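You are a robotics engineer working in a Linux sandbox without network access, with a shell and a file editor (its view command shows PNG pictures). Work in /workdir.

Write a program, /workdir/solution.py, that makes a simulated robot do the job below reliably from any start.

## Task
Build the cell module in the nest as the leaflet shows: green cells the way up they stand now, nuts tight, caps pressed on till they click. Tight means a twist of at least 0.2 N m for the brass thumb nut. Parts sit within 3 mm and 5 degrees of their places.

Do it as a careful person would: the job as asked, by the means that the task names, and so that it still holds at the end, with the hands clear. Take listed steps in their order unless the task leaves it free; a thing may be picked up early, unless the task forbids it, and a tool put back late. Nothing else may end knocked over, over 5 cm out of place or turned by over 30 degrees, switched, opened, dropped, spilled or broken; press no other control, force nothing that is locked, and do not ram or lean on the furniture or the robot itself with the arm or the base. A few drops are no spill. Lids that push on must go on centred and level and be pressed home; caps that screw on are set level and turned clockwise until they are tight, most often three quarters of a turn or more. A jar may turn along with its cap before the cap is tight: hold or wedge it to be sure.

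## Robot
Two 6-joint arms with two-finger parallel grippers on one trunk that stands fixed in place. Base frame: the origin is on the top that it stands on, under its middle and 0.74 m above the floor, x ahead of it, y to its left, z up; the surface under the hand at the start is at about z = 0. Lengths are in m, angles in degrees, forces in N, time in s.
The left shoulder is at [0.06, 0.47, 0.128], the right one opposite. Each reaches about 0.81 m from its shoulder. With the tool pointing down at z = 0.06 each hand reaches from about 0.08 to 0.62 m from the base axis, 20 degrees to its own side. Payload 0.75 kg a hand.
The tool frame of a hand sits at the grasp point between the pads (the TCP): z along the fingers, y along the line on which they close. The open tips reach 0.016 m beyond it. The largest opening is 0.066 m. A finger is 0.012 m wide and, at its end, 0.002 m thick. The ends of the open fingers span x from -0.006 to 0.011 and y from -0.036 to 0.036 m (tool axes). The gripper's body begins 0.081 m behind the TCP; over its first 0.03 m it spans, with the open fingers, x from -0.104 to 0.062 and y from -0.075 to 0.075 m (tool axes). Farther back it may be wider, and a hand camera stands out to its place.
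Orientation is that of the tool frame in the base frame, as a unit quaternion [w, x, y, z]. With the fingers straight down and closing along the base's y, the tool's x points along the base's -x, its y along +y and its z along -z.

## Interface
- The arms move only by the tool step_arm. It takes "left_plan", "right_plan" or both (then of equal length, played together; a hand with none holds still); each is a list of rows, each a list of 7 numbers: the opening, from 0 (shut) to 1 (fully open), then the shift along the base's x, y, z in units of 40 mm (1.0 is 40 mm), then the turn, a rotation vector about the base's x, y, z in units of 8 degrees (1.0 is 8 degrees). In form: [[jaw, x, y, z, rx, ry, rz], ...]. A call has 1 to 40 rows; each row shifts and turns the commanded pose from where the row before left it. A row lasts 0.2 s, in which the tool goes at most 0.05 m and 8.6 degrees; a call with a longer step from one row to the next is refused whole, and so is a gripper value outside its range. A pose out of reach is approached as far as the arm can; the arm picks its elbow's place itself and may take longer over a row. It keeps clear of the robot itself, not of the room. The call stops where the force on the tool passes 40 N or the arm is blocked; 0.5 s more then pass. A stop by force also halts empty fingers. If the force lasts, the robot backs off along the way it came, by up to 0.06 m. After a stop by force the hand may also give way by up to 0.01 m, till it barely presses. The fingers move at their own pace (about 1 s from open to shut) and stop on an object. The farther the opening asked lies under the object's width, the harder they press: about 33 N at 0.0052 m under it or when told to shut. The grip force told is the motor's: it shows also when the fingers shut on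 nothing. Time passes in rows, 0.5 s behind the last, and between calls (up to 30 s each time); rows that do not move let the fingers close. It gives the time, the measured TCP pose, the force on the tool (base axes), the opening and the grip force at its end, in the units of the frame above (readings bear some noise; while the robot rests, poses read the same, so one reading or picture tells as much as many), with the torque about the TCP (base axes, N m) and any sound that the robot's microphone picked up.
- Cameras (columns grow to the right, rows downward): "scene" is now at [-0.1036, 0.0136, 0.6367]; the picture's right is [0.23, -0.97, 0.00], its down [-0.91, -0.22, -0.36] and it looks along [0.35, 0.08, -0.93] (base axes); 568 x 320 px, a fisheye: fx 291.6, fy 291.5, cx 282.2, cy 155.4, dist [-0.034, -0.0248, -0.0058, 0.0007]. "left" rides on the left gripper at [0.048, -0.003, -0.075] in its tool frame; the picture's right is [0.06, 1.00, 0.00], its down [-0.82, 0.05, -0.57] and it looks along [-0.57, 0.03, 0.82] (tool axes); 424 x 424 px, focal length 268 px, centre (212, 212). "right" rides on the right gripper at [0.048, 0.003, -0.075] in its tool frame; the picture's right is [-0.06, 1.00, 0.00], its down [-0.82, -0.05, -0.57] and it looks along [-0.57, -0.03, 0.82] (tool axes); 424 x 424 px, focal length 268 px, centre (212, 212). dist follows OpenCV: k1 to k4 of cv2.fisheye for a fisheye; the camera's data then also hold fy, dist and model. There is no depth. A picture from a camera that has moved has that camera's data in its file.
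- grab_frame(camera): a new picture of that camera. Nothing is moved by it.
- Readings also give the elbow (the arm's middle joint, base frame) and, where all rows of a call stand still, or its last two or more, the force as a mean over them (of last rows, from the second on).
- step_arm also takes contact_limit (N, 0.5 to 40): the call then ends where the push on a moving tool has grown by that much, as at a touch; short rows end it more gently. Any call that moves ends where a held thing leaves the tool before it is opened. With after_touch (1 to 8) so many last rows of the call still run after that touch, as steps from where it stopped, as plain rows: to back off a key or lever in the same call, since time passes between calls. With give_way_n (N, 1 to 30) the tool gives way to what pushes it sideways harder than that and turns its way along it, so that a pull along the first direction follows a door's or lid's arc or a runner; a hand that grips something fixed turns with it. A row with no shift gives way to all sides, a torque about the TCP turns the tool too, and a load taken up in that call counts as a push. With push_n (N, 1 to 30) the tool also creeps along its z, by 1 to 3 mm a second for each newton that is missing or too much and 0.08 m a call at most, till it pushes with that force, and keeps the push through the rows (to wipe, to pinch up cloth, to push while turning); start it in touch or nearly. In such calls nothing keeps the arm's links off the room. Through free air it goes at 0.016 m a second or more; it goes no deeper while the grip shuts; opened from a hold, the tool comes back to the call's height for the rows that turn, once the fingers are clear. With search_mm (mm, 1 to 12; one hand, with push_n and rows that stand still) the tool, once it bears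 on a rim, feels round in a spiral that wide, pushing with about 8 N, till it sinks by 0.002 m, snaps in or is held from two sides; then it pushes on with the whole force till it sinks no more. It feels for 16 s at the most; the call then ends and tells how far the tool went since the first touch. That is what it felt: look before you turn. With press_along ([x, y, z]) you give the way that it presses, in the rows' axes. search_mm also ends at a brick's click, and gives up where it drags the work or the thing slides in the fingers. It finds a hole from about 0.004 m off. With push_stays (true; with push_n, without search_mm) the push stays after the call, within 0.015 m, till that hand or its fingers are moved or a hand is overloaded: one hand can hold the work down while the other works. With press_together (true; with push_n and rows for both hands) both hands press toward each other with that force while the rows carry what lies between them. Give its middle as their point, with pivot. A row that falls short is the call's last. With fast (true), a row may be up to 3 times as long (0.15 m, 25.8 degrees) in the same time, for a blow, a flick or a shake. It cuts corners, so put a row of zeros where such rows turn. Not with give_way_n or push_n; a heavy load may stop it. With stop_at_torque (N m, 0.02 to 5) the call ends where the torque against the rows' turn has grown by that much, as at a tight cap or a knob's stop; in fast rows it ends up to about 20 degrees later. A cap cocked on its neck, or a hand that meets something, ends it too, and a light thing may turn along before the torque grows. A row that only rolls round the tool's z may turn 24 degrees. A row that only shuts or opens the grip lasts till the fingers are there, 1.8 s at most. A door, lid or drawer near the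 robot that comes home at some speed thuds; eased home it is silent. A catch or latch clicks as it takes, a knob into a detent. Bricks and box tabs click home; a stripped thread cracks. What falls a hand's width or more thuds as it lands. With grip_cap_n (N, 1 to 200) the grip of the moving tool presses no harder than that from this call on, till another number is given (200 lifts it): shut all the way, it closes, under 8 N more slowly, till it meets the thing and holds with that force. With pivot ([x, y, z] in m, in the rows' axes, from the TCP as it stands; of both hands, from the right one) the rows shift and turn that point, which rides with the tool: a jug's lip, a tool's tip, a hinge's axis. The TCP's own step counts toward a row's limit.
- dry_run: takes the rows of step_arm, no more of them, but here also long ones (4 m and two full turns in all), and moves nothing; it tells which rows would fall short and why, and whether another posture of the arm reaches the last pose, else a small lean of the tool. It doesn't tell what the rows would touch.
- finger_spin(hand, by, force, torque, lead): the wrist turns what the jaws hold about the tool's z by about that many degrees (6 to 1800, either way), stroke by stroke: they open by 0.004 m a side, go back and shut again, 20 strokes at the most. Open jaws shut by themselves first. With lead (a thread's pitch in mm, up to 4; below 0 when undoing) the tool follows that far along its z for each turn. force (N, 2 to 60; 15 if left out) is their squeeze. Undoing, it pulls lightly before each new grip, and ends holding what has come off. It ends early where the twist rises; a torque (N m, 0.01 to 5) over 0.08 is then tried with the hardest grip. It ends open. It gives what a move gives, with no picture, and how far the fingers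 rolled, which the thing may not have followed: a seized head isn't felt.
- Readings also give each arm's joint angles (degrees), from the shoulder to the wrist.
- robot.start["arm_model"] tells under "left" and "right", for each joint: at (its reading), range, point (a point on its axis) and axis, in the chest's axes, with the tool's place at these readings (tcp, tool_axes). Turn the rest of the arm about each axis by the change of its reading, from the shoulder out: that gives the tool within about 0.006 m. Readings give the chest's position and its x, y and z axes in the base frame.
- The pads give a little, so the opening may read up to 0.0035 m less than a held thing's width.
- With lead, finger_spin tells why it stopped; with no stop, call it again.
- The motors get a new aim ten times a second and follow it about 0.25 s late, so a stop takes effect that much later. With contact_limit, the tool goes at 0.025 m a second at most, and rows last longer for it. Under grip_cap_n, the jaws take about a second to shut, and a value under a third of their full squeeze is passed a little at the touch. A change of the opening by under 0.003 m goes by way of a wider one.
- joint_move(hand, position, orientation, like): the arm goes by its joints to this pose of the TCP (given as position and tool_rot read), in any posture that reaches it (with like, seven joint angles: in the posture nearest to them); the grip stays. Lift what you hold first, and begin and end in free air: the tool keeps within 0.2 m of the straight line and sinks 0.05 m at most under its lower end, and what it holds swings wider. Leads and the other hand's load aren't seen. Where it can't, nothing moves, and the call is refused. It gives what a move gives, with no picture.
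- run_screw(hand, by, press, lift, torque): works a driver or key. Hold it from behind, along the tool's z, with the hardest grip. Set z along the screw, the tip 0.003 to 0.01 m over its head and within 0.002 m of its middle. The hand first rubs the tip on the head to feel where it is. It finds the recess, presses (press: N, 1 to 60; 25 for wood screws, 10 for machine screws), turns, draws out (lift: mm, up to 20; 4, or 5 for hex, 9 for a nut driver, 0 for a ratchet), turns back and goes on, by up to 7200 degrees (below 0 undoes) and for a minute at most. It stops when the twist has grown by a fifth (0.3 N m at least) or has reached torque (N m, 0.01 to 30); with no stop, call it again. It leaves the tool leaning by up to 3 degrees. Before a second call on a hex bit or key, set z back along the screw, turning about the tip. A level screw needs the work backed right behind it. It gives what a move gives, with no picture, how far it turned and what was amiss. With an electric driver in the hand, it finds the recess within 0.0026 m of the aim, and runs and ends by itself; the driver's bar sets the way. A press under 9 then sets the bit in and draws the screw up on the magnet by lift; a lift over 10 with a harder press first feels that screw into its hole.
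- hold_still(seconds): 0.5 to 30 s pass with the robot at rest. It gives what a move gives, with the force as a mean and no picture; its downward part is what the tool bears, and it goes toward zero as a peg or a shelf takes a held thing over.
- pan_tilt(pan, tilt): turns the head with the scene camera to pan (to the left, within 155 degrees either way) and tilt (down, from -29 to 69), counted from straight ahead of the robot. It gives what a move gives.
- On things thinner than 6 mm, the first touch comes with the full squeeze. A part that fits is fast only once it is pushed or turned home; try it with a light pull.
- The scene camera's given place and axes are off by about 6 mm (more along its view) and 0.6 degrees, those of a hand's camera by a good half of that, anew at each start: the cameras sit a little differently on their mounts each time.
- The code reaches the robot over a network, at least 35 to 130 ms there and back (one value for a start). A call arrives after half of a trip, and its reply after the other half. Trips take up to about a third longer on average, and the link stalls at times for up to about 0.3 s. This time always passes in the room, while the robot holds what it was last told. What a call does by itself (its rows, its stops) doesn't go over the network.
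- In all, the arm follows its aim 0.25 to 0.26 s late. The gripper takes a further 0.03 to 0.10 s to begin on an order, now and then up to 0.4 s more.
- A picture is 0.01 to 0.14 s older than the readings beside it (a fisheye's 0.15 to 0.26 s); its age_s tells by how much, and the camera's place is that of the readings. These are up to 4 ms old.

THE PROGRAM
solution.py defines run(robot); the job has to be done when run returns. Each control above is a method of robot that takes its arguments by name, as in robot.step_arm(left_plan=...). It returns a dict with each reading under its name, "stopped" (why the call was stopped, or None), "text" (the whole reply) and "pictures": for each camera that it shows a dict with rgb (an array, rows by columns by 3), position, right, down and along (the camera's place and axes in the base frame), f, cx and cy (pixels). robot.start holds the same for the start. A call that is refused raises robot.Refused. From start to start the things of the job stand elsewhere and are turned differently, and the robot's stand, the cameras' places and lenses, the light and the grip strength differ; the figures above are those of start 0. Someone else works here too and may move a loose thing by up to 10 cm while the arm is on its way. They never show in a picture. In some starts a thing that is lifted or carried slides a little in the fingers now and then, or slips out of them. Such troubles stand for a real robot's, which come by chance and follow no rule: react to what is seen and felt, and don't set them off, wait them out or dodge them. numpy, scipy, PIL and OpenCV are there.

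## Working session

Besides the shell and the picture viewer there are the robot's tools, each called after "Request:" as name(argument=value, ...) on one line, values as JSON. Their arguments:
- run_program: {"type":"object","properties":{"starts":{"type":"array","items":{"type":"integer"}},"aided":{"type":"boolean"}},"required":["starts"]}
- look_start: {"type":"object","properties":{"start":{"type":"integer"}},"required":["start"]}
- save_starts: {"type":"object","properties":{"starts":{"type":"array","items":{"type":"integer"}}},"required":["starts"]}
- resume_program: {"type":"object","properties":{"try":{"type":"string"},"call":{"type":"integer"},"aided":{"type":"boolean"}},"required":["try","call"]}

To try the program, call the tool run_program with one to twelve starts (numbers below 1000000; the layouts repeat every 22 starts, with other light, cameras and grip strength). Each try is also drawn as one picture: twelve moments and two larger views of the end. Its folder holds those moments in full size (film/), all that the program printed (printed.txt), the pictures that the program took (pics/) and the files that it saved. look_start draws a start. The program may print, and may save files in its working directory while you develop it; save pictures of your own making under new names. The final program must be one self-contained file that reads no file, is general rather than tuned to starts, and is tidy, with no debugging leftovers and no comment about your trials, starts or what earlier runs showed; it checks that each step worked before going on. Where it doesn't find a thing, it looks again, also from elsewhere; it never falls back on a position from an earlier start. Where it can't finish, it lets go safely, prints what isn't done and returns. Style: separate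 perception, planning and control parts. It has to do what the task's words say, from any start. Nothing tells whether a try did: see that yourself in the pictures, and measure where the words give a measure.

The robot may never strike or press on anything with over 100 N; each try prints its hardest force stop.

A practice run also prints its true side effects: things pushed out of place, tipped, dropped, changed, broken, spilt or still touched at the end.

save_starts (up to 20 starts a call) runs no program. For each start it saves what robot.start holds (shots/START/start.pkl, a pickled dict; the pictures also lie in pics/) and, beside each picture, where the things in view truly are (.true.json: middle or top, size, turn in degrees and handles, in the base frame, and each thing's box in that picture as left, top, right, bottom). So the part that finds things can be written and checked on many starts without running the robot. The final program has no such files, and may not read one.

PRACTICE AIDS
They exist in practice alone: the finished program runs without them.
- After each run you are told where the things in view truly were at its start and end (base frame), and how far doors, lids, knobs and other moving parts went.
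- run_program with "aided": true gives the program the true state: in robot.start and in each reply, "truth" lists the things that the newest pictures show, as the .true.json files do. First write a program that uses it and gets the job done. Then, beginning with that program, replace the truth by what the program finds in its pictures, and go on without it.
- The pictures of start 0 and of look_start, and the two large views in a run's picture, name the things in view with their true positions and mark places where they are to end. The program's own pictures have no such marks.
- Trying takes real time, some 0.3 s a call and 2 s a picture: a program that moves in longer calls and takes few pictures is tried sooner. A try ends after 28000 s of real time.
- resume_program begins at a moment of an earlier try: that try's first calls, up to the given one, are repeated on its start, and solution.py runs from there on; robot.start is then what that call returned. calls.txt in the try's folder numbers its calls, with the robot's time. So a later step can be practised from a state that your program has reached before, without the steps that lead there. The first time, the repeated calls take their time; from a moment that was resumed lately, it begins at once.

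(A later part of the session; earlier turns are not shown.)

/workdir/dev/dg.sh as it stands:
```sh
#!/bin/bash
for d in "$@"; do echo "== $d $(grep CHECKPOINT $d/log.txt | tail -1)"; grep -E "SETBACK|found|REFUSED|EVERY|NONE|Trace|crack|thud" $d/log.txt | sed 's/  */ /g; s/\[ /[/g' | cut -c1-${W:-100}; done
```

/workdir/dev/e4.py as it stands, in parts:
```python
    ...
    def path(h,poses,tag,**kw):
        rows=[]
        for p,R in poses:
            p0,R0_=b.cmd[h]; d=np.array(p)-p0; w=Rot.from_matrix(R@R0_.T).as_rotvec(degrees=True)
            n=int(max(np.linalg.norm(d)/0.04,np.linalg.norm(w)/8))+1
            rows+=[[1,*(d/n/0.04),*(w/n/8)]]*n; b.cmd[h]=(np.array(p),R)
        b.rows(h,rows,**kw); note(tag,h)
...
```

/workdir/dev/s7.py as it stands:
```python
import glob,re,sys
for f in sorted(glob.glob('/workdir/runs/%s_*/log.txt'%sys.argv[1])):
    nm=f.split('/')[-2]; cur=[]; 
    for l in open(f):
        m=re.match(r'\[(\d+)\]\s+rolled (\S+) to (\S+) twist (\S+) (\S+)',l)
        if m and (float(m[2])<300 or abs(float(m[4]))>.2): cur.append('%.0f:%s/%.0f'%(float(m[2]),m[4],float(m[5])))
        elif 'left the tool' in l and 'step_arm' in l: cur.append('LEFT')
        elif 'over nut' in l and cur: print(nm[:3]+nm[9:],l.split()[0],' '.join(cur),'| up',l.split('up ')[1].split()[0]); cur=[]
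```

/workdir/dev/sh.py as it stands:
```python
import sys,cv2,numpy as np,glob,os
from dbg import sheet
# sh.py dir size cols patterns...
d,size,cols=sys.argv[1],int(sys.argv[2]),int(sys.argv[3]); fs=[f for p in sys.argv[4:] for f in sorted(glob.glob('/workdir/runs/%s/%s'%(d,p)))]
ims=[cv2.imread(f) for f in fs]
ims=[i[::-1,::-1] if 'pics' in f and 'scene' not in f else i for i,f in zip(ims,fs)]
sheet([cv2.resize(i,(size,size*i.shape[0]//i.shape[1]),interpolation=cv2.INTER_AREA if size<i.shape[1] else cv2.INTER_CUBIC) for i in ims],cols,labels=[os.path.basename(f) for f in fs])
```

View /workdir/tmp/m.png

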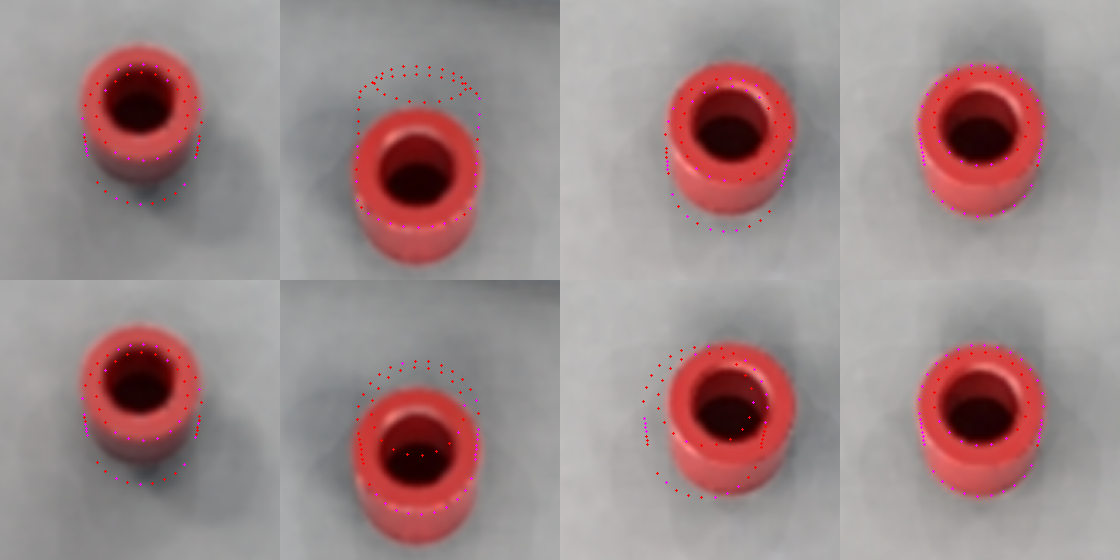

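```bash
cd /workdir/dev && python sh.py 035_start17 530 3 'o0691*' 'o0693*' 'o0702*' 'o0712*' 'o0715*' 'o0106*'
```

```text
(no output)
```

View /workdir/tmp/m.png

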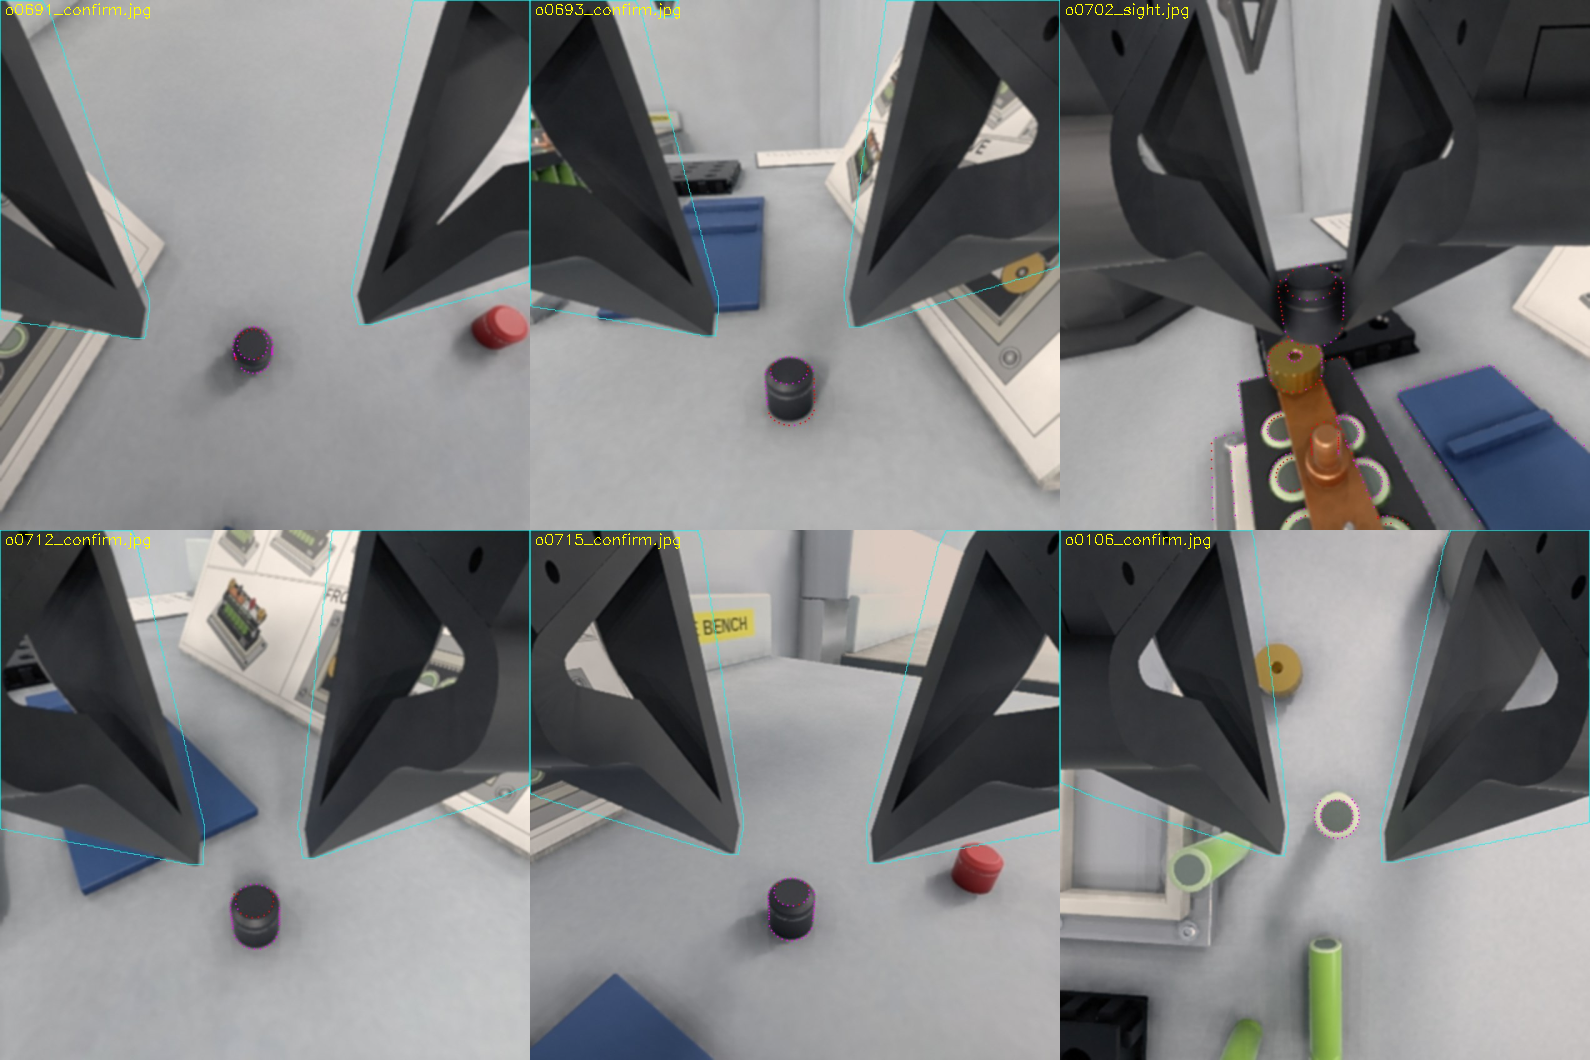

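```bash
cd /workdir && cat build.py && cat src/10_geometry.py && python build.py trace.py MAXCALLS=1500
```

```text
import sys,glob,base64,zlib,pickle
parts=[open(f).read() for f in sorted(glob.glob('/workdir/src/[0-9]*.py'))]
src=''.join(parts).rstrip()+'\n'
open('/workdir/dev/sol.py','w').write(src)
extra=''.join('\n\n'+open('/workdir/dev/'+f).read() for f in sys.argv[1:] if f.endswith('.py'))
cp=[open(f,'rb').read() for f in sys.argv[1:] if f.endswith('.pkl')]
if extra: extra+='\nSTATES=[pickle.loads(s) for s in pickle.loads(zlib.decompress(base64.b64decode(%r)))]\n'%base64.b64encode(zlib.compress(pickle.dumps(cp)))
extra+=''.join(a+'\n' for a in sys.argv[1:] if '=' in a)
if 'lib' not in sys.argv: open('/workdir/solution.py','w').write(src+extra)
"""Builds the cell module in its nest with two arms.

The file has five parts: geometry, the shapes of the things, perception, planning, and control
with the job itself. Lengths are in millimetres and angles in degrees; only the calls to the
robot use metres. A pose is a 4 x 4 matrix.
"""
import collections
import copy
import functools
import itertools
import math

import cv2
import numpy as np
from scipy.linalg import block_diag
from scipy.spatial import ConvexHull, KDTree
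from scipy.spatial.transform import Rotation

# ======================================================================================
# Geometry
# ======================================================================================

X, Y, Z = np.eye(3)


def length(v):
    return np.sqrt(np.sum(np.square(v), axis=-1))


def unit(v):
    return v / np.maximum(length(v), 1e-9)[..., None]


def dot(a, b):
    return np.sum(a * b, axis=-1)


def ramp(value, low, high):
    """0 at low, 1 at high, and linear between."""
    return np.clip((value - low) / (high - low), 0, 1)


def angle_between(a, b):
    return np.degrees(np.arccos(np.clip(dot(unit(a), unit(b)), -1, 1)))


def turn(vector):
    """The rotation matrix of a rotation vector."""
    return cv2.Rodrigues(np.radians(np.asarray(vector, float)))[0]


def turn_vector(matrix):
    sine = (matrix - matrix.T)[[2, 0, 1], [1, 2, 0]] / 2
    angle = math.degrees(math.atan2(length(sine), (np.trace(matrix) - 1) / 2))
    return unit(sine) * angle if angle < 170 else Rotation.from_matrix(matrix).as_rotvec(degrees=True)


def turn_onto(a, b):
    """The smallest rotation that takes direction a to direction b."""
    axis = np.cross(a, b)
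    if length(axis) < 1e-6:
        axis = np.cross(a, X if abs(a[0]) < 0.7 else Y)
    return turn(unit(axis) * angle_between(a, b))


def frame(place=(0, 0, 0), axes=None):
    pose = np.eye(4)
    pose[:3, 3] = place
    if axes is not None:
        pose[:3, :3] = axes
    return pose


def level(x, y, z=0.0, yaw=0.0):
    return frame((x, y, z), turn(Z * yaw))


def yaw_of(direction):
    return math.degrees(math.atan2(direction[1], direction[0]))


def inverse(pose):
    return frame(-pose[:3, 3] @ pose[:3, :3], pose[:3, :3].T)


def carry(pose, points):
    return np.asarray(points) @ pose[:3, :3].T + pose[:3, 3]


def shifted(pose, shift):
    return frame(pose[:3, 3] + shift, pose[:3, :3])


def nudged(pose, step):
    """The pose shifted by step[:3] and turned about its own origin by step[3:]."""
    return frame(pose[:3, 3] + step[:3], turn(step[3:]) @ pose[:3, :3])


def step_between(start, end):
    """The step that nudges start onto end."""
    return np.concatenate([end[:3, 3] - start[:3, 3], turn_vector(end[:3, :3] @ start[:3, :3].T)])


class Solid:
    """A convex piece of a thing."""

    FACES = 14

    def __init__(self, corners):
        self.corners = np.array(corners, float)
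        planes = np.unique(ConvexHull(self.corners).equations.round(4) + 0.0, axis=0)
        self.planes = planes[np.arange(self.FACES) % len(planes)]
        self.centre = self.corners.mean(0)
        self.radius = length(self.corners - self.centre).max()


def block(xs, ys, zs):
    return Solid(list(itertools.product(xs, ys, zs)))


def slab(long, wide, zs):
    return block((-long / 2, long / 2), (-wide / 2, wide / 2), zs)


def spokes(count):
    angles = (np.arange(count) + 0.5) * 2 * np.pi / count
    return np.stack([np.cos(angles), np.sin(angles), np.zeros(count)], axis=1)


def drum(radius, zs, x=0.0):
    return Solid(np.vstack([radius * spokes(12) + (x, 0, z) for z in zs]))


def surface(solids, spacing):
    """Points on the faces of solids, about the spacing apart."""
    points = []
    for solid in solids:
        for triangle in solid.corners[ConvexHull(solid.corners).simplices]:
            count = math.ceil(2 * length(triangle - np.roll(triangle, 1, 0)).max() / spacing)
            shares = [(a, b, count - a - b) for a in range(count + 1) for b in range(count + 1 - a)]
            points.append(np.array(shares) @ triangle / count)
    points = np.vstack([*(solid.corners for solid in solids), *points])
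    return points[np.unique((points / spacing).round(), axis=0, return_index=True)[1]]


class Obstacles:
    """The solids of several things in the base frame, for sight lines and clearances."""

    def __init__(self, things):
        planes, centres, radii = [np.zeros((0, Solid.FACES, 4))], [np.zeros((0, 3))], [[]]
        for thing in things:
            planes.append(thing.shape.planes @ inverse(thing.pose))
            centres.append(carry(thing.pose, thing.shape.centres))
            radii.append(thing.shape.radii)
        self.planes, self.centres, self.radii = map(np.concatenate, (planes, centres, radii))

    def hide(self, eye, points):
        """Tells for each point whether a solid lies between it and the eye."""
        rays = unit(points - eye)
        towards = self.centres - eye
        along = rays @ towards.T
        near = dot(towards, towards) - along ** 2 < self.radii ** 2
        ray, solid = np.nonzero(near & (along - self.radii < length(points - eye)[:, None]))
        planes = self.planes[solid]
        start = planes[..., :3] @ eye + planes[..., 3] + 0.5
        end = np.einsum("nkj,nj->nk", planes[..., :3], (points - rays)[ray]) + planes[..., 3] + 0.5
        crossing = start / np.where(start == end, 1e-9, start - end)
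        enter = np.where(start > 0, np.where(end > 0, 2, crossing), 0).max(1, initial=0)
        leave = np.where(end > 0, np.where(start > 0, -1, crossing), 1).min(1, initial=1)
        hidden = np.zeros(len(points), bool)
        hidden[ray[enter < leave]] = True
        return hidden

    def gaps(self, points, limit=25.0):
        """The distance of each point from the nearest solid, up to the limit."""
        squares = (dot(points, points)[:, None] - 2 * points @ self.centres.T
                   + dot(self.centres, self.centres))
        point, solid = np.nonzero(squares < (self.radii + limit) ** 2)
        planes = self.planes[solid]
        outside = np.einsum("nkj,nj->nk", planes[..., :3], points[point]) + planes[..., 3]
        gaps = np.full(len(points), limit)
        np.minimum.at(gaps, point, outside.max(1, initial=-np.inf))
        return gaps


class Chart:
    """A grid of places on the bench; rows run along x and columns along y."""

    def __init__(self, low, high, step):
        self.low, self.high, self.step = np.array(low, float), np.array(high, float), step
        self.shape = tuple(int(count) + 1 for count in (self.high - self.low) // step)

    def points(self, z):
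        places = self.low + self.step * np.moveaxis(np.indices(self.shape), 0, -1)
        return np.dstack([places, np.full(self.shape, z)])


class Terrain:
    """The height of the things over the bench, round a place or everywhere."""

    def __init__(self, things, around=None):
        self.chart = Chart((-150, -720), (820, 720), 3.5) if around is None else Chart(around[:2] - 285, around[:2] + 285, 1.5)
        self.heights, self.widened = np.zeros(self.chart.shape, np.float32), {}
        places = self.chart.points(0)[..., :2]
        for thing in things:
            for solid in thing.shape.solids:
                cells = self.cells(carry(thing.pose, solid.corners))
                patch = tuple(slice(indices.min(), indices.max() + 1) for indices in cells)
                planes = solid.planes @ inverse(thing.pose)
                tops = planes[:, 2] >= 0
                bounds = -(places[patch] @ planes[:, :2].T + planes[:, 3]) / (planes[:, 2] + np.where(tops, 1e-4, -1e-4))
                top, bottom = bounds[..., tops].min(-1), bounds[..., ~tops].max(-1)
                self.heights[patch] = np.maximum(self.heights[patch], np.where(top >= bottom, top, 0))

    def cells(self, points):
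        return tuple(np.clip((points[..., k] - self.chart.low[k]) / self.chart.step + 0.5, 0, count - 1).astype(int)
                     for k, count in enumerate(self.chart.shape))

    def height(self, points, margin):
        """The greatest height within the margin of each point."""
        if margin not in self.widened:
            reach = round(margin / self.chart.step)
            disc = np.hypot(*np.mgrid[-reach:reach + 1, -reach:reach + 1]) < reach + 0.45
            self.widened[margin] = cv2.dilate(self.heights, disc.astype(np.uint8))
        return self.widened[margin][self.cells(points)]

    def clearance(self, poses, points, margin):
        """For each pose, how far the points stay above all that lies within the margin of them."""
        placed = points @ np.swapaxes(poses[..., :3, :3], -1, -2) + poses[..., None, :3, 3]
        return (placed[..., 2] - self.height(placed, margin)).min(-1)
```

Request:
run_program(starts=[80,42,43,45,46])

```text
start 80: the program ran to its end; ended at 1106 s after 700 calls; force stops 0; side effects: none; picture: runs/036_start80/film.png
truly, at the start (base frame, m): black cell carrier middle [0.218, -0.272, 0.042], turned 0.0 degrees; green battery cell middle [0.528, 0.127, 0.033], turned -135.0 degrees; green battery cell middle [0.498, 0.21, 0.033], turned 102.0 degrees; green battery cell middle [0.106, 0.248, 0.033], turned -152.0 degrees; green battery cell middle [0.198, 0.24, 0.033], turned -129.0 degrees; green battery cell middle [0.092, 0.293, 0.033], turned -140.0 degrees; green battery cell middle [0.454, 0.216, 0.033], turned 18.0 degrees; green battery cell middle [0.166, 0.047, 0.033], turned 101.0 degrees; green battery cell middle [0.45, 0.284, 0.033], turned -80.0 degrees; green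 battery cell middle [0.214, 0.299, 0.033], turned -108.0 degrees; green battery cell middle [0.2, 0.128, 0.033], turned 45.0 degrees; green battery cell middle [0.389, 0.357, 0.033], turned 21.0 degrees; green battery cell middle [0.484, -0.015, 0.033], turned 7.0 degrees; black top plate middle [0.367, -0.263, 0.009], turned -86.0 degrees; aluminium busbar middle [0.441, -0.204, 0.011], turned 93.0 degrees; copper busbar middle [0.425, 0.074, 0.02], turned -17.0 degrees
truly, at the end (base frame, m): black cell carrier middle [0.275, -0.001, 0.054], turned 90.0 degrees; green battery cell middle [0.262, -0.028, 0.049], turned -168.0 degrees; green battery cell middle [0.287, -0.061, 0.049], turned 60.0 degrees; green battery cell middle [0.263, 0.06, 0.049], turned 112.0 degrees; green battery cell middle [0.288, 0.049, 0.049], turned -108.0 degrees; green battery cell middle [0.263, 0.016, 0.049], turned 4.0 degrees; green battery cell middle [0.288, -0.017, 0.049], turned 101.0 degrees; green battery cell middle [0.287, -0.04, 0.049], turned -109.0 degrees; green battery cell middle [0.263, -0.006, 0.049], turned -106.0 degrees; green battery cell middle [0.287, 0.005, 0.049], turned 57.0 degrees; green battery cell middle [0.287, 0.027, 0.049], turned -15.0 degrees; green battery cell middle [0.262, -0.05, 0.049], turned 30.0 degrees; black top plate middle [0.275, -0.001, 0.08], turned -90.0 degrees; aluminium busbar middle [0.275, -0.05, 0.092], turned -90.0 degrees; copper busbar middle [0.276, 0.048, 0.092], turned 90.0 degrees; brass thumb nut middle [0.275, -0.085, 0.092], turned -142.0 degrees
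The module is built.

start 42: the program ran to its end; ended at 1073 s after 701 calls; force stops 0; side effects: none; picture: runs/036_start42/film.png
truly, at the start (base frame, m): black cell carrier middle [0.235, -0.275, 0.042], turned -57.0 degrees; green battery cell middle [0.493, 0.238, 0.033], turned -34.0 degrees; green battery cell middle [0.452, 0.35, 0.033], turned -97.0 degrees; green battery cell middle [0.214, 0.228, 0.033], turned 85.0 degrees; green battery cell middle [0.38, 0.496, 0.033], turned -86.0 degrees; green battery cell middle [0.461, 0.386, 0.033], turned 85.0 degrees; green battery cell middle [0.106, 0.322, 0.033], turned 167.0 degrees; green battery cell middle [0.439, 0.221, 0.033], turned 0.0 degrees; green battery cell middle [0.487, 0.292, 0.033], turned 162.0 degrees; green battery cell middle [0.166, 0.306, 0.033], turned -55.0 degrees; green battery cell middle [0.22, 0.31, 0.033], turned 53.0 degrees; green battery cell middle [0.213, 0.165, 0.033], turned -85.0 degrees; green battery cell middle [0.502, 0.171, 0.033], turned 13.0 degrees; black top plate middle [0.414, -0.342, 0.009], turned 120.0 degrees; aluminium busbar middle [0.389, -0.212, 0.011], turned -134.0 degrees; copper busbar middle [0.459, 0.014, 0.016], turned 19.0 degrees
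truly, at the end (base frame, m): black cell carrier middle [0.274, 0.05, 0.054], turned -90.0 degrees; green battery cell middle [0.287, 0.056, 0.049], turned -85.0 degrees; green battery cell middle [0.263, 0.066, 0.049], turned -141.0 degrees; green battery cell middle [0.262, 0.044, 0.049], turned 55.0 degrees; green battery cell middle [0.287, 0.099, 0.049], turned -141.0 degrees; green battery cell middle [0.263, 0.088, 0.049], turned 37.0 degrees; green battery cell middle [0.263, 0.023, 0.049], turned 167.0 degrees; green battery cell middle [0.287, 0.033, 0.049], turned -30.0 degrees; green battery cell middle [0.287, 0.077, 0.049], turned 129.0 degrees; green battery cell middle [0.287, -0.011, 0.049], turned -67.0 degrees; green battery cell middle [0.263, 0.11, 0.049], turned -68.0 degrees; green battery cell middle [0.287, 0.012, 0.049], turned -69.0 degrees; green battery cell middle [0.262, 0.0, 0.049], turned -14.0 degrees; black top plate middle [0.274, 0.049, 0.08], turned -90.0 degrees; aluminium busbar middle [0.274, 0.0, 0.092], turned -90.0 degrees; copper busbar middle [0.275, 0.099, 0.092], turned 90.0 degrees
The module is built.

start 43: the program ran to its end; ended at 1022 s after 667 calls; force stops 0; side effects: none; picture: runs/036_start43/film.png
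truly, at the start (base frame, m): black cell carrier middle [0.225, -0.356, 0.042], turned 99.0 degrees; green battery cell middle [0.386, 0.15, 0.033], turned -95.0 degrees; green battery cell middle [0.287, 0.403, 0.033], turned -106.0 degrees; green battery cell middle [0.185, 0.061, 0.033], turned 33.0 degrees; green battery cell middle [0.098, 0.024, 0.033], turned -76.0 degrees; green battery cell middle [0.221, 0.158, 0.033], turned -117.0 degrees; green battery cell middle [0.226, 0.277, 0.033], turned -16.0 degrees; green battery cell middle [0.212, 0.447, 0.033], turned 150.0 degrees; green battery cell middle [0.466, 0.153, 0.033], turned 73.0 degrees; green battery cell middle [0.488, 0.319, 0.033], turned 179.0 degrees; green battery cell middle [0.143, 0.216, 0.033], turned -120.0 degrees; green battery cell middle [0.383, 0.41, 0.033], turned -147.0 degrees; green battery cell middle [0.223, 0.371, 0.033], turned -178.0 degrees; black top plate middle [0.461, -0.3, 0.009], turned 102.0 degrees; aluminium busbar middle [0.371, -0.217, 0.016], turned -175.0 degrees; copper busbar middle [0.201, -0.057, 0.011], turned -90.0 degrees
truly, at the end (base frame, m): black cell carrier middle [0.275, 0.0, 0.054], turned 90.0 degrees; green battery cell middle [0.262, 0.061, 0.049], turned 103.0 degrees; green battery cell middle [0.262, -0.049, 0.049], turned -133.0 degrees; green battery cell middle [0.287, 0.05, 0.049], turned 110.0 degrees; green battery cell middle [0.263, 0.039, 0.049], turned 144.0 degrees; green battery cell middle [0.263, -0.005, 0.049], turned -120.0 degrees; green battery cell middle [0.287, 0.028, 0.049], turned 149.0 degrees; black top plate middle [0.275, 0.0, 0.08], turned 90.0 degrees; aluminium busbar middle [0.275, -0.049,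 0.092], turned -90.0 degrees; copper busbar middle [0.275, 0.049, 0.092], turned 90.0 degrees; brass thumb nut middle [0.275, -0.084, 0.092], turned 104.0 degrees; red terminal cap middle [0.275, -0.036, 0.099], turned 90.0 degrees; brass thumb nut middle [0.275, 0.084, 0.092], turned -135.0 degrees; black terminal cap middle [0.275, 0.036, 0.099], turned 20.0 degrees; supply tray middle [0.335, 0.255, 0.011], turned -90.0 degrees; clipboard middle [0.585, 0.49, 0.009], turned -87.0 degrees
The module is built.

start 45: the program ran to its end; ended at 1147 s after 719 calls; force stops 0; side effects: none; picture: runs/036_start45/film.png
truly, at the start (base frame, m): black cell carrier middle [0.143, -0.121, 0.042], turned 132.0 degrees; green battery cell middle [0.201, 0.065, 0.033], turned -137.0 degrees; green battery cell middle [0.453, 0.21, 0.033], turned 90.0 degrees; green battery cell middle [0.435, 0.281, 0.033], turned 5.0 degrees; green battery cell middle [0.49, 0.178, 0.033], turned -32.0 degrees; green battery cell middle [0.157, 0.144, 0.033], turned 141.0 degrees; green battery cell middle [0.548, 0.218, 0.033], turned -25.0 degrees; green battery cell middle [0.16, 0.053, 0.033], turned -56.0 degrees; green battery cell middle [0.235, 0.168, 0.033], turned 67.0 degrees; green battery cell middle [0.369, 0.143, 0.033], turned 157.0 degrees; green battery cell middle [0.335, 0.404, 0.033], turned 35.0 degrees; green battery cell middle [0.49, 0.221, 0.033], turned -5.0 degrees; green battery cell middle [0.3, 0.36, 0.033], turned -81.0 degrees; black top plate middle [0.342, -0.382, 0.009], turned -52.0 degrees; aluminium busbar middle [0.34, -0.157, 0.017], turned -71.0 degrees; copper busbar middle [0.431, 0.031, 0.025], turned -90.0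 degrees
truly, at the end (base frame, m): black cell carrier middle [0.275, -0.001, 0.054], turned 90.0 degrees; green battery cell middle [0.287, 0.005, 0.049], turned -124.0 degrees; green battery cell middle [0.262, 0.016, 0.049], turned 60.0 degrees; green battery cell middle [0.286, -0.039, 0.049], turned -27.0 degrees; green battery cell middle [0.262, -0.05, 0.049], turned -66.0 degrees; green battery cell middle [0.286, -0.061, 0.049], turned -67.0 degrees; green battery cell middle [0.287, -0.017, 0.049], turned -60.0 degrees; green battery cell middle [0.262, -0.006, 0.049], turned 158.0 degrees; green battery cell middle [0.262, -0.028, 0.049], turned -48.0 degrees; green battery cell middle [0.287, 0.027, 0.049], turned -109.0 degrees; black top plate middle [0.274, -0.001, 0.08], turned 90.0 degrees; aluminium busbar middle [0.274, -0.049, 0.092], turned -90.0 degrees; copper busbar middle [0.274, 0.049, 0.092], turned 90.0 degrees; brass thumb nut middle [0.274, -0.085, 0.092], turned 11.0 degrees; red terminal cap middle [0.275, -0.036, 0.099], turned 84.0 degrees; brass thumb nut middle [0.275, 0.083, 0.092], turned 157.0 degrees
The module is built.

start 46: the program ran to its end; ended at 1167 s after 757 calls; force stops 0; side effects: none; picture: runs/036_start46/film.png
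truly, at the start (base frame, m): black cell carrier middle [0.275, -0.401, 0.042], turned 96.0 degrees; green battery cell middle [0.288, 0.084, 0.033], turned -84.0 degrees; green battery cell middle [0.535, 0.188, 0.033], turned 128.0 degrees; green battery cell middle [0.189, 0.144, 0.033], turned -55.0 degrees; green battery cell middle [0.14, -0.095, 0.033], turned 16.0 degrees; green battery cell middle [0.288, 0.358, 0.009], turned 15.0 degrees; green battery cell middle [0.218, 0.303, 0.033], turned -112.0 degrees; green battery cell middle [0.496, 0.052, 0.033], turned -126.0 degrees; green battery cell middle [0.16, 0.095, 0.033], turned 77.0 degrees; green battery cell middle [0.509, 0.279, 0.033], turned -10.0 degrees; green battery cell middle [0.434, 0.221, 0.033], turned -161.0 degrees; green battery cell middle [0.488, -0.05, 0.033], turned 71.0 degrees; green battery cell middle [0.248, 0.351, 0.033], turned -94.0 degrees; black top plate middle [0.426, -0.32, 0.009], turned -71.0 degrees; aluminium busbar middle [0.394, -0.255, 0.021], turned -15.0 degrees; copper busbar middle [0.376, -0.134, 0.017], turned 46.0 degrees
truly, at the end (base frame, m): black cell carrier middle [0.275, -0.05, 0.054], turned 90.0 degrees; green battery cell middle [0.262, -0.033, 0.049], turned 95.0 degrees; green battery cell middle [0.287, -0.022, 0.049], turned -1.0 degrees; green battery cell middle [0.263, -0.055, 0.049], turned -157.0 degrees; green battery cell middle [0.288, 0.0, 0.049], turned 74.0 degrees; green battery cell middle [0.263, -0.011, 0.049], turned 151.0 degrees; green battery cell middle [0.263, 0.011, 0.049], turned -67.0 degrees; black top plate middle [0.275, -0.05, 0.08], turned -91.0 degrees; aluminium busbar middle [0.274, -0.099, 0.092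], turned -90.0 degrees; copper busbar middle [0.276, -0.001, 0.092], turned 90.0 degrees; brass thumb nut middle [0.276, 0.034, 0.092], turned -87.0 degrees; red terminal cap middle [0.274, -0.086, 0.099], turned 46.0 degrees; brass thumb nut middle [0.275, -0.134, 0.092], turned 37.0 degrees; black terminal cap middle [0.276, -0.014, 0.099], turned 67.0 degrees; supply tray middle [0.335, 0.205, 0.011], turned -90.0 degrees; clipboard middle [0.585, 0.44, 0.009], turned -87.0 degrees
The module is built.
```

```bash
cd /workdir && bash dev/dg.sh runs/036_start* | uniq -f1 -c; python dev/s7.py '036' | cut -c1-200; grep -c snap runs/036_start*/log.txt; grep -hE "ENDS cell|turned" runs/036_start*/log.txt | cut -c1-120; grep -H "  confirm" runs/036_start*/log.txt | sed 's/runs.036_start//; s/.log.txt//' | awk '{for(i=1;i<=NF;i++) if($i=="first" && ($(i-1)<0.48 || $(i-1)-$(i+1)>0.08)) print}' | cut -c1-130
cat > dev/ends.py <<'E'
import sys,glob,os,cv2,numpy as np
ims=[]
for d in sorted(glob.glob('/workdir/runs/%s_start*'%sys.argv[1])):
    fs=sorted(glob.glob(d+'/pics/*.png'),key=lambda f:int(os.path.basename(f).split('_')[0]))
    im=np.ascontiguousarray(cv2.imread(fs[-1])[::-1,::-1]); im=cv2.resize(im,(530,530),interpolation=cv2.INTER_CUBIC)
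    cv2.putText(im,os.path.basename(d),(4,16),0,.55,(0,255,255),1); ims.append(im)
while len(ims)%3: ims.append(0*ims[0])
cv2.imwrite('/workdir/tmp/m.png',np.vstack([np.hstack(ims[k:k+3]) for k in range(0,len(ims),3)]))
E
python dev/ends.py 036
```

```text
      1 == runs/036_start42 [701] CHECKPOINT end cpu 110
      1 [85] found nut 0.78 [447.6 171.1 3.2] [2.4 34.1 50.5] tilt 33
      1 [85] found nut 0.74 [334.4 147.4 2.4] [-5.8 22.3 2.3] tilt 23
      1 [547] SETBACK the nut does not sit in its seat
      1 [557] found nut 0.78 [270. -7.8 84. ] [-0. -0. 119.4] tilt 0
      1 == runs/036_start43 [667] CHECKPOINT end cpu 112
      1 == runs/036_start45 [719] CHECKPOINT end cpu 122
      1 [394] SETBACK the aluminium bar slipped out of the fingers
      1 [405] found aluminium bar 0.53 [355.3 -148.5 11.4] [-88.4 74.5 -53.2] tilt 109
      1 [433] found aluminium bar 0.77 [126.6 -77.4 0. ] [0. -0. 135.8] tilt 0
      1 [568] SETBACK the arm fell short
      1 == runs/036_start46 [757] CHECKPOINT end cpu 124
      1 [85] found cell 0.72 [274.9 392.8 8.9] [58. 75.8 -58. ] tilt 90
      1 [240] SETBACK the cell slipped out of the fingers
      1 [251] found cell 0.84 [183.9 242. 8.9] [-50.4 79.4 50.4] tilt 90
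      1 [460] SETBACK the aluminium bar is not where it was
      1 [469] found aluminium bar 0.78 [2.7 -111. -0. ] [0. -0. 93.9] tilt 0
      1 == runs/036_start80 [700] CHECKPOINT end cpu 115
      1 [85] found red cap 0.66 [190.2 44.1 17.8] [165.8 3.4 -60.1] tilt 140
      1 [85] found copper bar 0.81 [424. 64.8 8.4] [-25.4 4.4 -17.7] tilt 26
      1 [633] SETBACK the red cap is not where it was
      1 [642] found red cap 0.80 [177.8 42. 17.8] [91.2 -155.2 -0. ] tilt 180
03642 [498] -0:0.23/25 1:0.39/25 3:0.43/25 | up 3.0
03642 [645] 287:-0.22/26 -0:0.17/26 2:0.21/26 3:0.13/26 2:0.12/26 3:0.01/25 2:0.09/25 2:0.17/25 2:0.30/25 2:0.28/25 2:0.34/25 | up -0.7
03642 [656] 11:-0.28/25 -0:0.18/25 2:0.27/25 2:0.34/25 2:0.35/25 2:0.49/25 | up -1.6
03643 [525] -0:0.19/25 2:0.29/25 2:0.36/26 4:0.17/25 1:0.34/25 3:0.18/25 3:0.24/25 2:0.34/24 2:0.38/24 2:0.42/24 | up 0.9
03643 [539] 4:-0.29/26 -0:0.05/26 2:0.20/26 2:0.33/26 2:0.36/26 2:0.42/26 | up 2.9
03643 [622] -0:0.23/25 2:0.28/25 3:0.24/25 3:0.20/25 2:0.20/25 2:0.36/25 2:0.36/25 2:0.40/25 2:0.46/25 | up 1.5
03645 [559] 28:-0.27/25 -0:0.14/25 2:0.28/25 2:0.30/25 2:0.32/25 3:0.31/25 2:0.34/26 3:0.39/26 2:0.40/26 2:0.40/26 3:0.31/26 | up 3.3
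03645 [573] 12:-0.24/26 -0:0.21/26 2:0.33/26 2:0.41/26 | up 3.3
03645 [584] 14:-0.18/26 -0:0.22/26 1:0.43/26 | up 3.2
03645 [673] 307:-0.29/25 -0:0.15/25 2:0.27/25 2:0.35/25 2:0.34/26 2:0.36/26 2:0.43/26 | up 1.8
03646 [586] 280:-0.18/26 -0:0.24/26 2:0.33/26 2:0.26/26 3:0.34/26 2:0.36/26 2:0.30/25 2:0.31/26 3:0.31/26 3:0.28/26 3:0.10/25 | up 1.6
03646 [596] 20:-0.10/25 -0:0.21/25 2:0.34/26 3:0.37/26 | up 3.3
03646 [666] 314:0.36/25 | up 1.6
03646 [682] 15:-0.07/25 0:0.25/25 2:0.34/26 3:0.37/26 2:0.28/26 3:0.24/26 2:0.30/26 3:0.24/25 1:0.40/25 4:0.22/25 2:0.20/25 | up 1.2
03646 [694] 18:-0.04/26 0:0.22/26 2:0.33/26 2:0.37/26 | up 0.5
03680 [515] 288:-0.24/26 -0:0.19/26 1:0.37/26 3:0.29/26 3:0.21/26 2:0.22/26 3:0.19/26 3:0.12/25 2:0.17/25 2:0.23/25 2:0.29/25 | up 1.1
03680 [523] 12:-0.18/26 -0:0.11/26 1:0.39/26 | up 2.9
03680 [609] 305:-0.22/25 -0:0.17/25 2:0.32/25 2:0.33/25 2:0.31/25 2:0.31/25 2:0.38/25 2:0.39/25 3:0.42/26 | up 2.2
runs/036_start42/log.txt:2
runs/036_start43/log.txt:2
runs/036_start45/log.txt:2
runs/036_start46/log.txt:2
runs/036_start80/log.txt:2
[106]   ENDS cell [0.   0.06] [0. 1.]   [276.4 392.6   8.9] [ 58.4  75.2 -58.7]
[253]   ENDS cell [ 0.   -0.83] [0. 1.] turned  [211.5 300.6   9.4] [ 50.6 -79.8  50.2]
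[352]   ENDS cell [0.   0.58] [0. 1.]   [256.5 -77.1  18.1] [ -0.5   1.6 149.8]
[373]   ENDS cell [0.   0.69] [0. 1.]   [  68.5 -108.3    0. ] [   0.   -0. -150.]
46:[460]   confirm aluminium bar False 0.33 first 0.14 [-6.42  1.8  -0.    0.   -0.   -0.12]
80:[633]   confirm red cap False 0.28 first 0.19 [ -9.32  -1.63   0.48   4.53 -39.75  -0.18]
80:[663]   confirm red cap True 0.70 first 0.47 [-2.42 -3.23 -0.02 -2.24  2.2   0.25]
```

View /workdir/tmp/m.png

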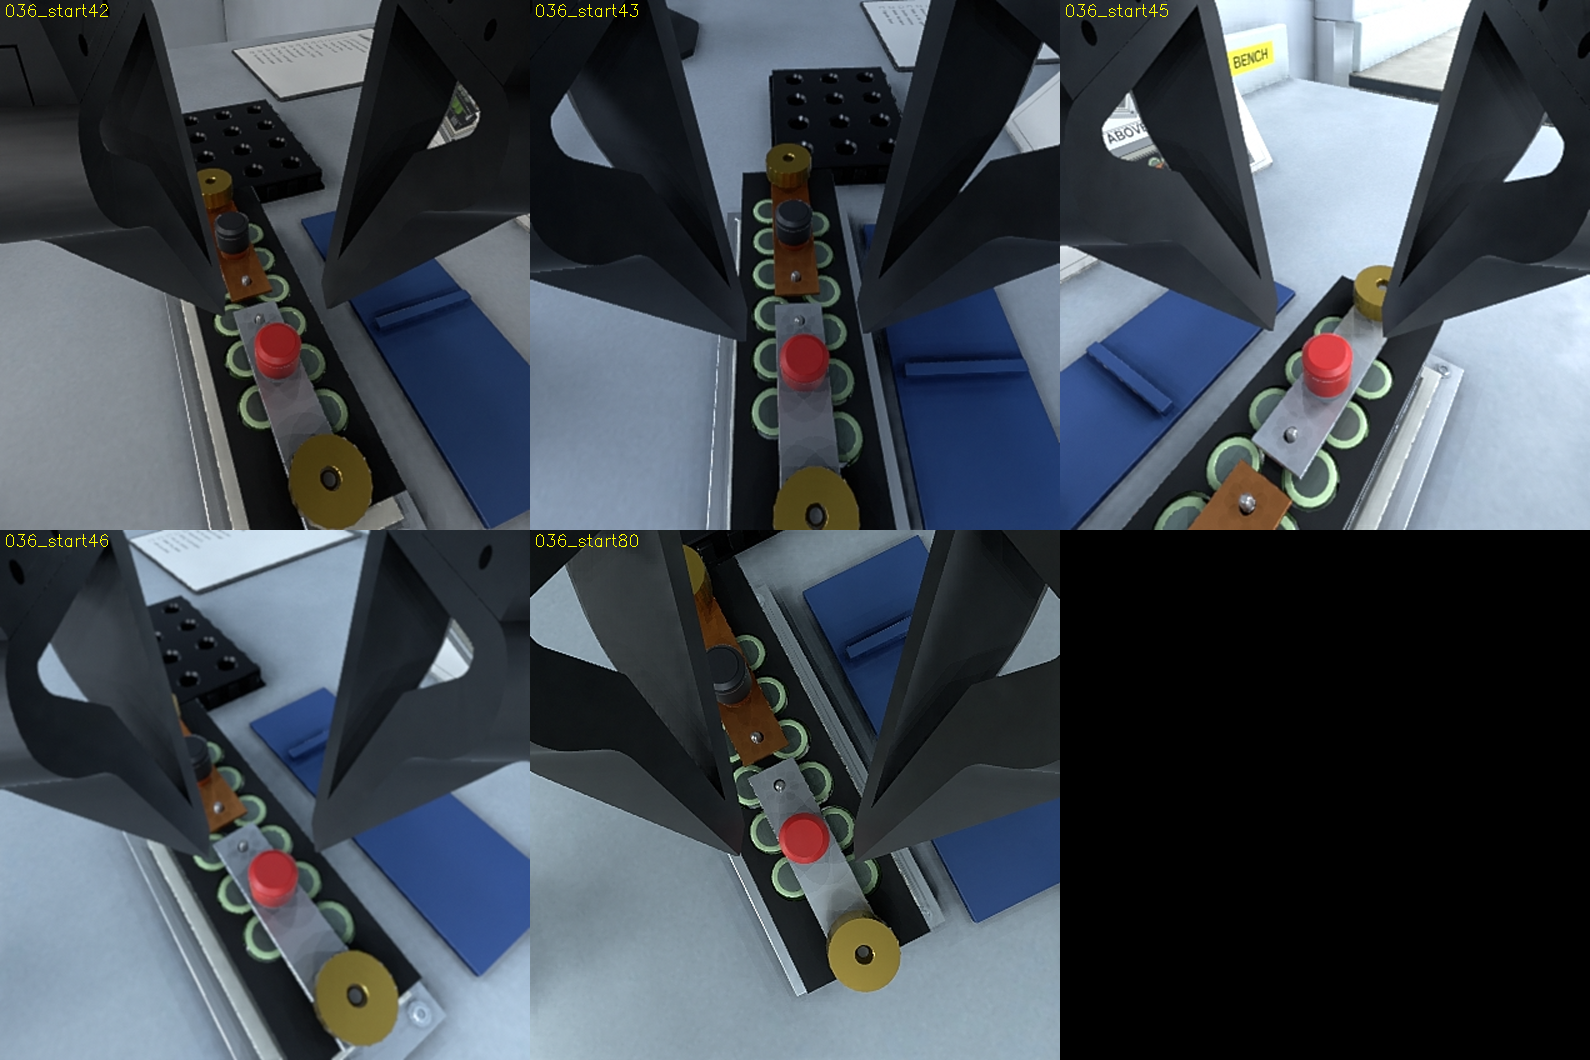

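```bash
cd /workdir && awk -F'[][]' '$2>=498 && $2<=558' runs/036_start42/log.txt | cut -c1-200; echo; awk -F'[][]' '$2>=556 && $2<=576' runs/036_start45/log.txt | cut -c1-230; echo;  awk -F'[][]' '$2>=660 && $2<=672' runs/036_start46/log.txt | cut -c1-200
```

```text
[498]   over nut 0.54 [-0.23  1.47  3.   -0.29  0.28  0.  ] side 1.6 up 3.0 ptp 0.2 slack [-0.04  0.16  0.16]
[498] CHECKPOINT 17 nut t=0 cpu 98
[498] PLAN nut left cost 1.47 final [334.7 147.4   3.6] [ 35.2   9.4 176.2] lean 10 15 grip [ 2.8  0.  19.6] [   0. -165.    0.] open 40 40
[500]   confirm nut True 0.83 first 0.83 [ 0.95  0.44  1.28  0.16 -0.12 -0.21]
[505]     shut 25.3 [-0.2 -0.2  5.6]
[508]   sight 0.79 moved [-2.05 -0.07  2.01 -0.04 -4.71 -0.02] slack [-0.6   0.02  1.22] off [-5.27  0.7  54.35  2.65  4.2  -0.2 ]
[509]     bring [ 0.12 -0.04 22.88  0.47  0.27  0.1 ] [  6.6 -20.1   1.4]
[510]   sight 0.73 moved [-0.89  0.08 -0.92 -0.01 -5.18 -0.02] slack [-0.47  0.15 -1.03] off [-0.7   0.5  21.19  2.97  4.69  0.07]
[511]     bring [-1.44  0.75 19.25  0.09  0.51 -0.19] [  6.2 -18.    0.1]
[512]     bring [-0.41  0.67 18.09 -0.01 -0.07 -0.01] [-0.1  0.7  3.2]
[513]     bring [ 1.79 -1.35 11.8  -0.61 -0.75 -0.05] [ 0.5 -3.9 11.1]
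[514]     bring [ 1.87 -1.5  11.58 -0.59 -0.67 -0.31] [-1.3  3.7 10.7]
[515]   sight 0.73 moved [ 0.13 -0.09 -0.37 -0.02 -0.38 -0.01] slack [-0.17 -0.04  0.89] off [ 1.71 -1.39 13.96 -0.34 -0.09 -0.33]
[517]     bring [ 0.76  0.76 26.07 -0.11  0.23  0.07] [  3.9 -13.9   0.8]
[518]   sight 0.78 moved [ 0.1   0.02 -0.26 -0.02 -0.13 -0.03] slack [-0.18  0.02  1.43] off [ 0.72  0.77 26.9  -0.07  0.35  0.22]
[519]     bring [-0.43  0.03 20.61  0.1   0.09 -0.11] [ 0.4 -2.5  4.8]
[520]     bring [ 1.   -3.07 13.72 -0.65 -0.68 -0.25] [ 2.3 -7.1 13.4]
[521]   sight 0.82 moved [ 0.16 -0.   -0.48 -0.01 -0.81 -0.01] slack [-0.23 -0.07  1.78] off [ 0.85 -3.01 14.57 -0.22  0.05 -0.35]
[523]     bring [ 0.13  0.76 26.96 -0.07  0.14  0.22] [  5.7 -19.1  -0.6]
[524]   sight 0.80 moved [ 0.03  0.06 -0.37 -0.01 -0.57 -0.02] slack [-0.25  0.07  1.53] off [-0.05  0.85 27.06  0.17  0.65  0.31]
[525]     bring [ 0.49  0.69 20.53 -0.06  0.02 -0.16] [-0.2  2.4  1.5]
[526]     bring [-0.88  0.55 18.2   0.16  0.02  0.14] [-1.1  4.8  1.9]
[527]     bring [-0.63  0.66 15.8   0.25 -0.09  0.05] [-0.5 -1.   4.9]
[528]     bring [ 1.44 -0.65 12.53 -0.14 -0.59 -0.28] [-2.1 -0.5 11.8]
[529]     bring [ 1.53 -0.63  8.68 -0.73 -0.18  0.26] [-0.2  0.3 12.4]
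[530]     bring [ 1.45 -0.57  8.74 -0.19  0.04  0.07] [-4.8 15.7  7. ]
[531]   sight 0.91 moved [ -1.78  -0.04  -1.95   0.03 -11.24   0.05] slack [-0.24  0.02  1.51] off [-0.6   0.76  9.66  5.55  9.7  -0.08]
[535]   over nut 0.77 [-1.15  1.32 10.18 -0.18 -0.21 -0.  ] side 1.8 up 10.2 ptp 0.1 slack [-0.84  0.02  1.9 ]
[535] CHECKPOINT 17 nut t=0 cpu 100
[539]   over nut 0.63 [-0.96  1.47  7.08 -0.11  0.02  0.  ] side 1.8 up 7.1 ptp 0.1 slack [-0.46  0.26  1.13]
[543]     shut 26.1 [ 0.9  3.3 -0.3]
[544]     rolled 315.5 to 158.0 twist -0.03 26.1 [ 6.7 12.8  1.5]
[547]   over nut 0.00 [ 0.04  0.11 -1.15 -0.13 -0.04 -0.  ] side 0.1 up -1.2 ptp 0.1 slack [-0.23  0.47  0.83]
[547] SETBACK the nut does not sit in its seat
[547]   FORGET nut [272.5 -35.7  82.8] [ -0.1   0.2 149.7]
[547] CHECKPOINT 17 nut t=0 cpu 100
[557]   over nut 0.00 [ 0.55 -0.18  1.19 -0.23 -0.35 -0.  ] side 0.6 up 1.2 ptp 0.2 slack [0. 0. 0.]
[557]   found nut 0.78 [270.   -7.8  84. ] [ -0.   -0.  119.4] tilt 0

[559]   over nut 0.58 [ 0.83  0.03  3.34 -0.47 -0.04 -0.  ] side 0.8 up 3.3 ptp 0.2 slack [-0.12 -0.31  1.38]
[563]     shut 26.0 [ 5.7 -8.7 -0.7]
[564]   >> step_arm stopped in row 3 (left hand): the torque grew by the amount asked; the comm
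[564]     rolled 12.1 to -145.3 twist -0.24 25.6 [ 0.5  0.1 -0.3]
[565]     rolled -0.2 to -145.5 twist 0.21 25.5 [-0.1 -1.9  0.1]
[566]     rolled 1.5 to -144.0 twist 0.33 25.6 [ 0.7 -4.1  3.1]
[567]     rolled 1.9 to -142.2 twist 0.41 25.6 [-2.8  4.6  0.9]
[568]   >> step_arm ('', ["left hand out of reach, approached as far as the arm can: row 1 (row 1: the arm can't take that pose from this posture; short by 0.0 m and 3.0 degrees)"])
[568] SETBACK the arm fell short
[568] CHECKPOINT 16 nut t=898 cpu 115
[573]   over nut 0.65 [ 0.71  0.41  3.26 -0.6   0.28 -0.  ] side 1.0 up 3.3 ptp 0.3 slack [-0.2  -0.36  1.16]

[661]   over nut 0.59 [ 1.54 -0.58  2.8   0.79  0.04  0.  ] side 1.7 up 2.8 ptp 0.4 slack [-0.26  0.04  0.5 ]
[662]     shut 26.0 [-1.8 -3.3  0.2]
[663]     rolled 314.1 to 155.8 twist 0.36 25.4 [ 0.1 -2.1 -0.3]
[666]   over nut 0.59 [ 1.75 -0.59  1.63  0.7   0.37  0.  ] side 2.0 up 1.6 ptp 0.4 slack [-0.32 -0.03  0.38]
[667]     shut 26.3 [-0.8 -2.6 -0.3]
[668]   >> step_arm stopped in row 3 (right hand): the torque grew by the amount asked; the com
[668]     rolled 14.9 to -142.7 twist -0.07 25.3 [ 0.8  2.  -0.3]
[669]     rolled 0.1 to -142.6 twist 0.25 25.3 [1.1 0.3 1.1]
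[670]     rolled 1.8 to -140.7 twist 0.34 25.6 [ 0.1 -1.5 -0.6]
[671]     rolled 2.6 to -138.2 twist 0.37 25.6 [ 0.4 -0.3  0.1]
[672]     rolled 2.5 to -135.7 twist 0.28 25.7 [ 1.7  3.4 -0.2]
```

```bash
cd /workdir/dev && python - <<'E'
import cv2,numpy as np,glob
ims=[]
for n in (515,521,531,535,539,547):
    f=glob.glob('/workdir/runs/036_start42/o%04d*'%n)[0]; im=cv2.imread(f)
    c=im[380:760,230:610] if 'over' in f else im[300:680,230:610]
    c=cv2.resize(c,(520,520),interpolation=cv2.INTER_CUBIC); cv2.putText(c,str(n),(4,16),0,.55,(0,255,255),1); ims.append(c)
cv2.imwrite('/workdir/tmp/m.png',np.vstack([np.hstack(ims[:3]),np.hstack(ims[3:])]))
E
```

```text
(no output)
```

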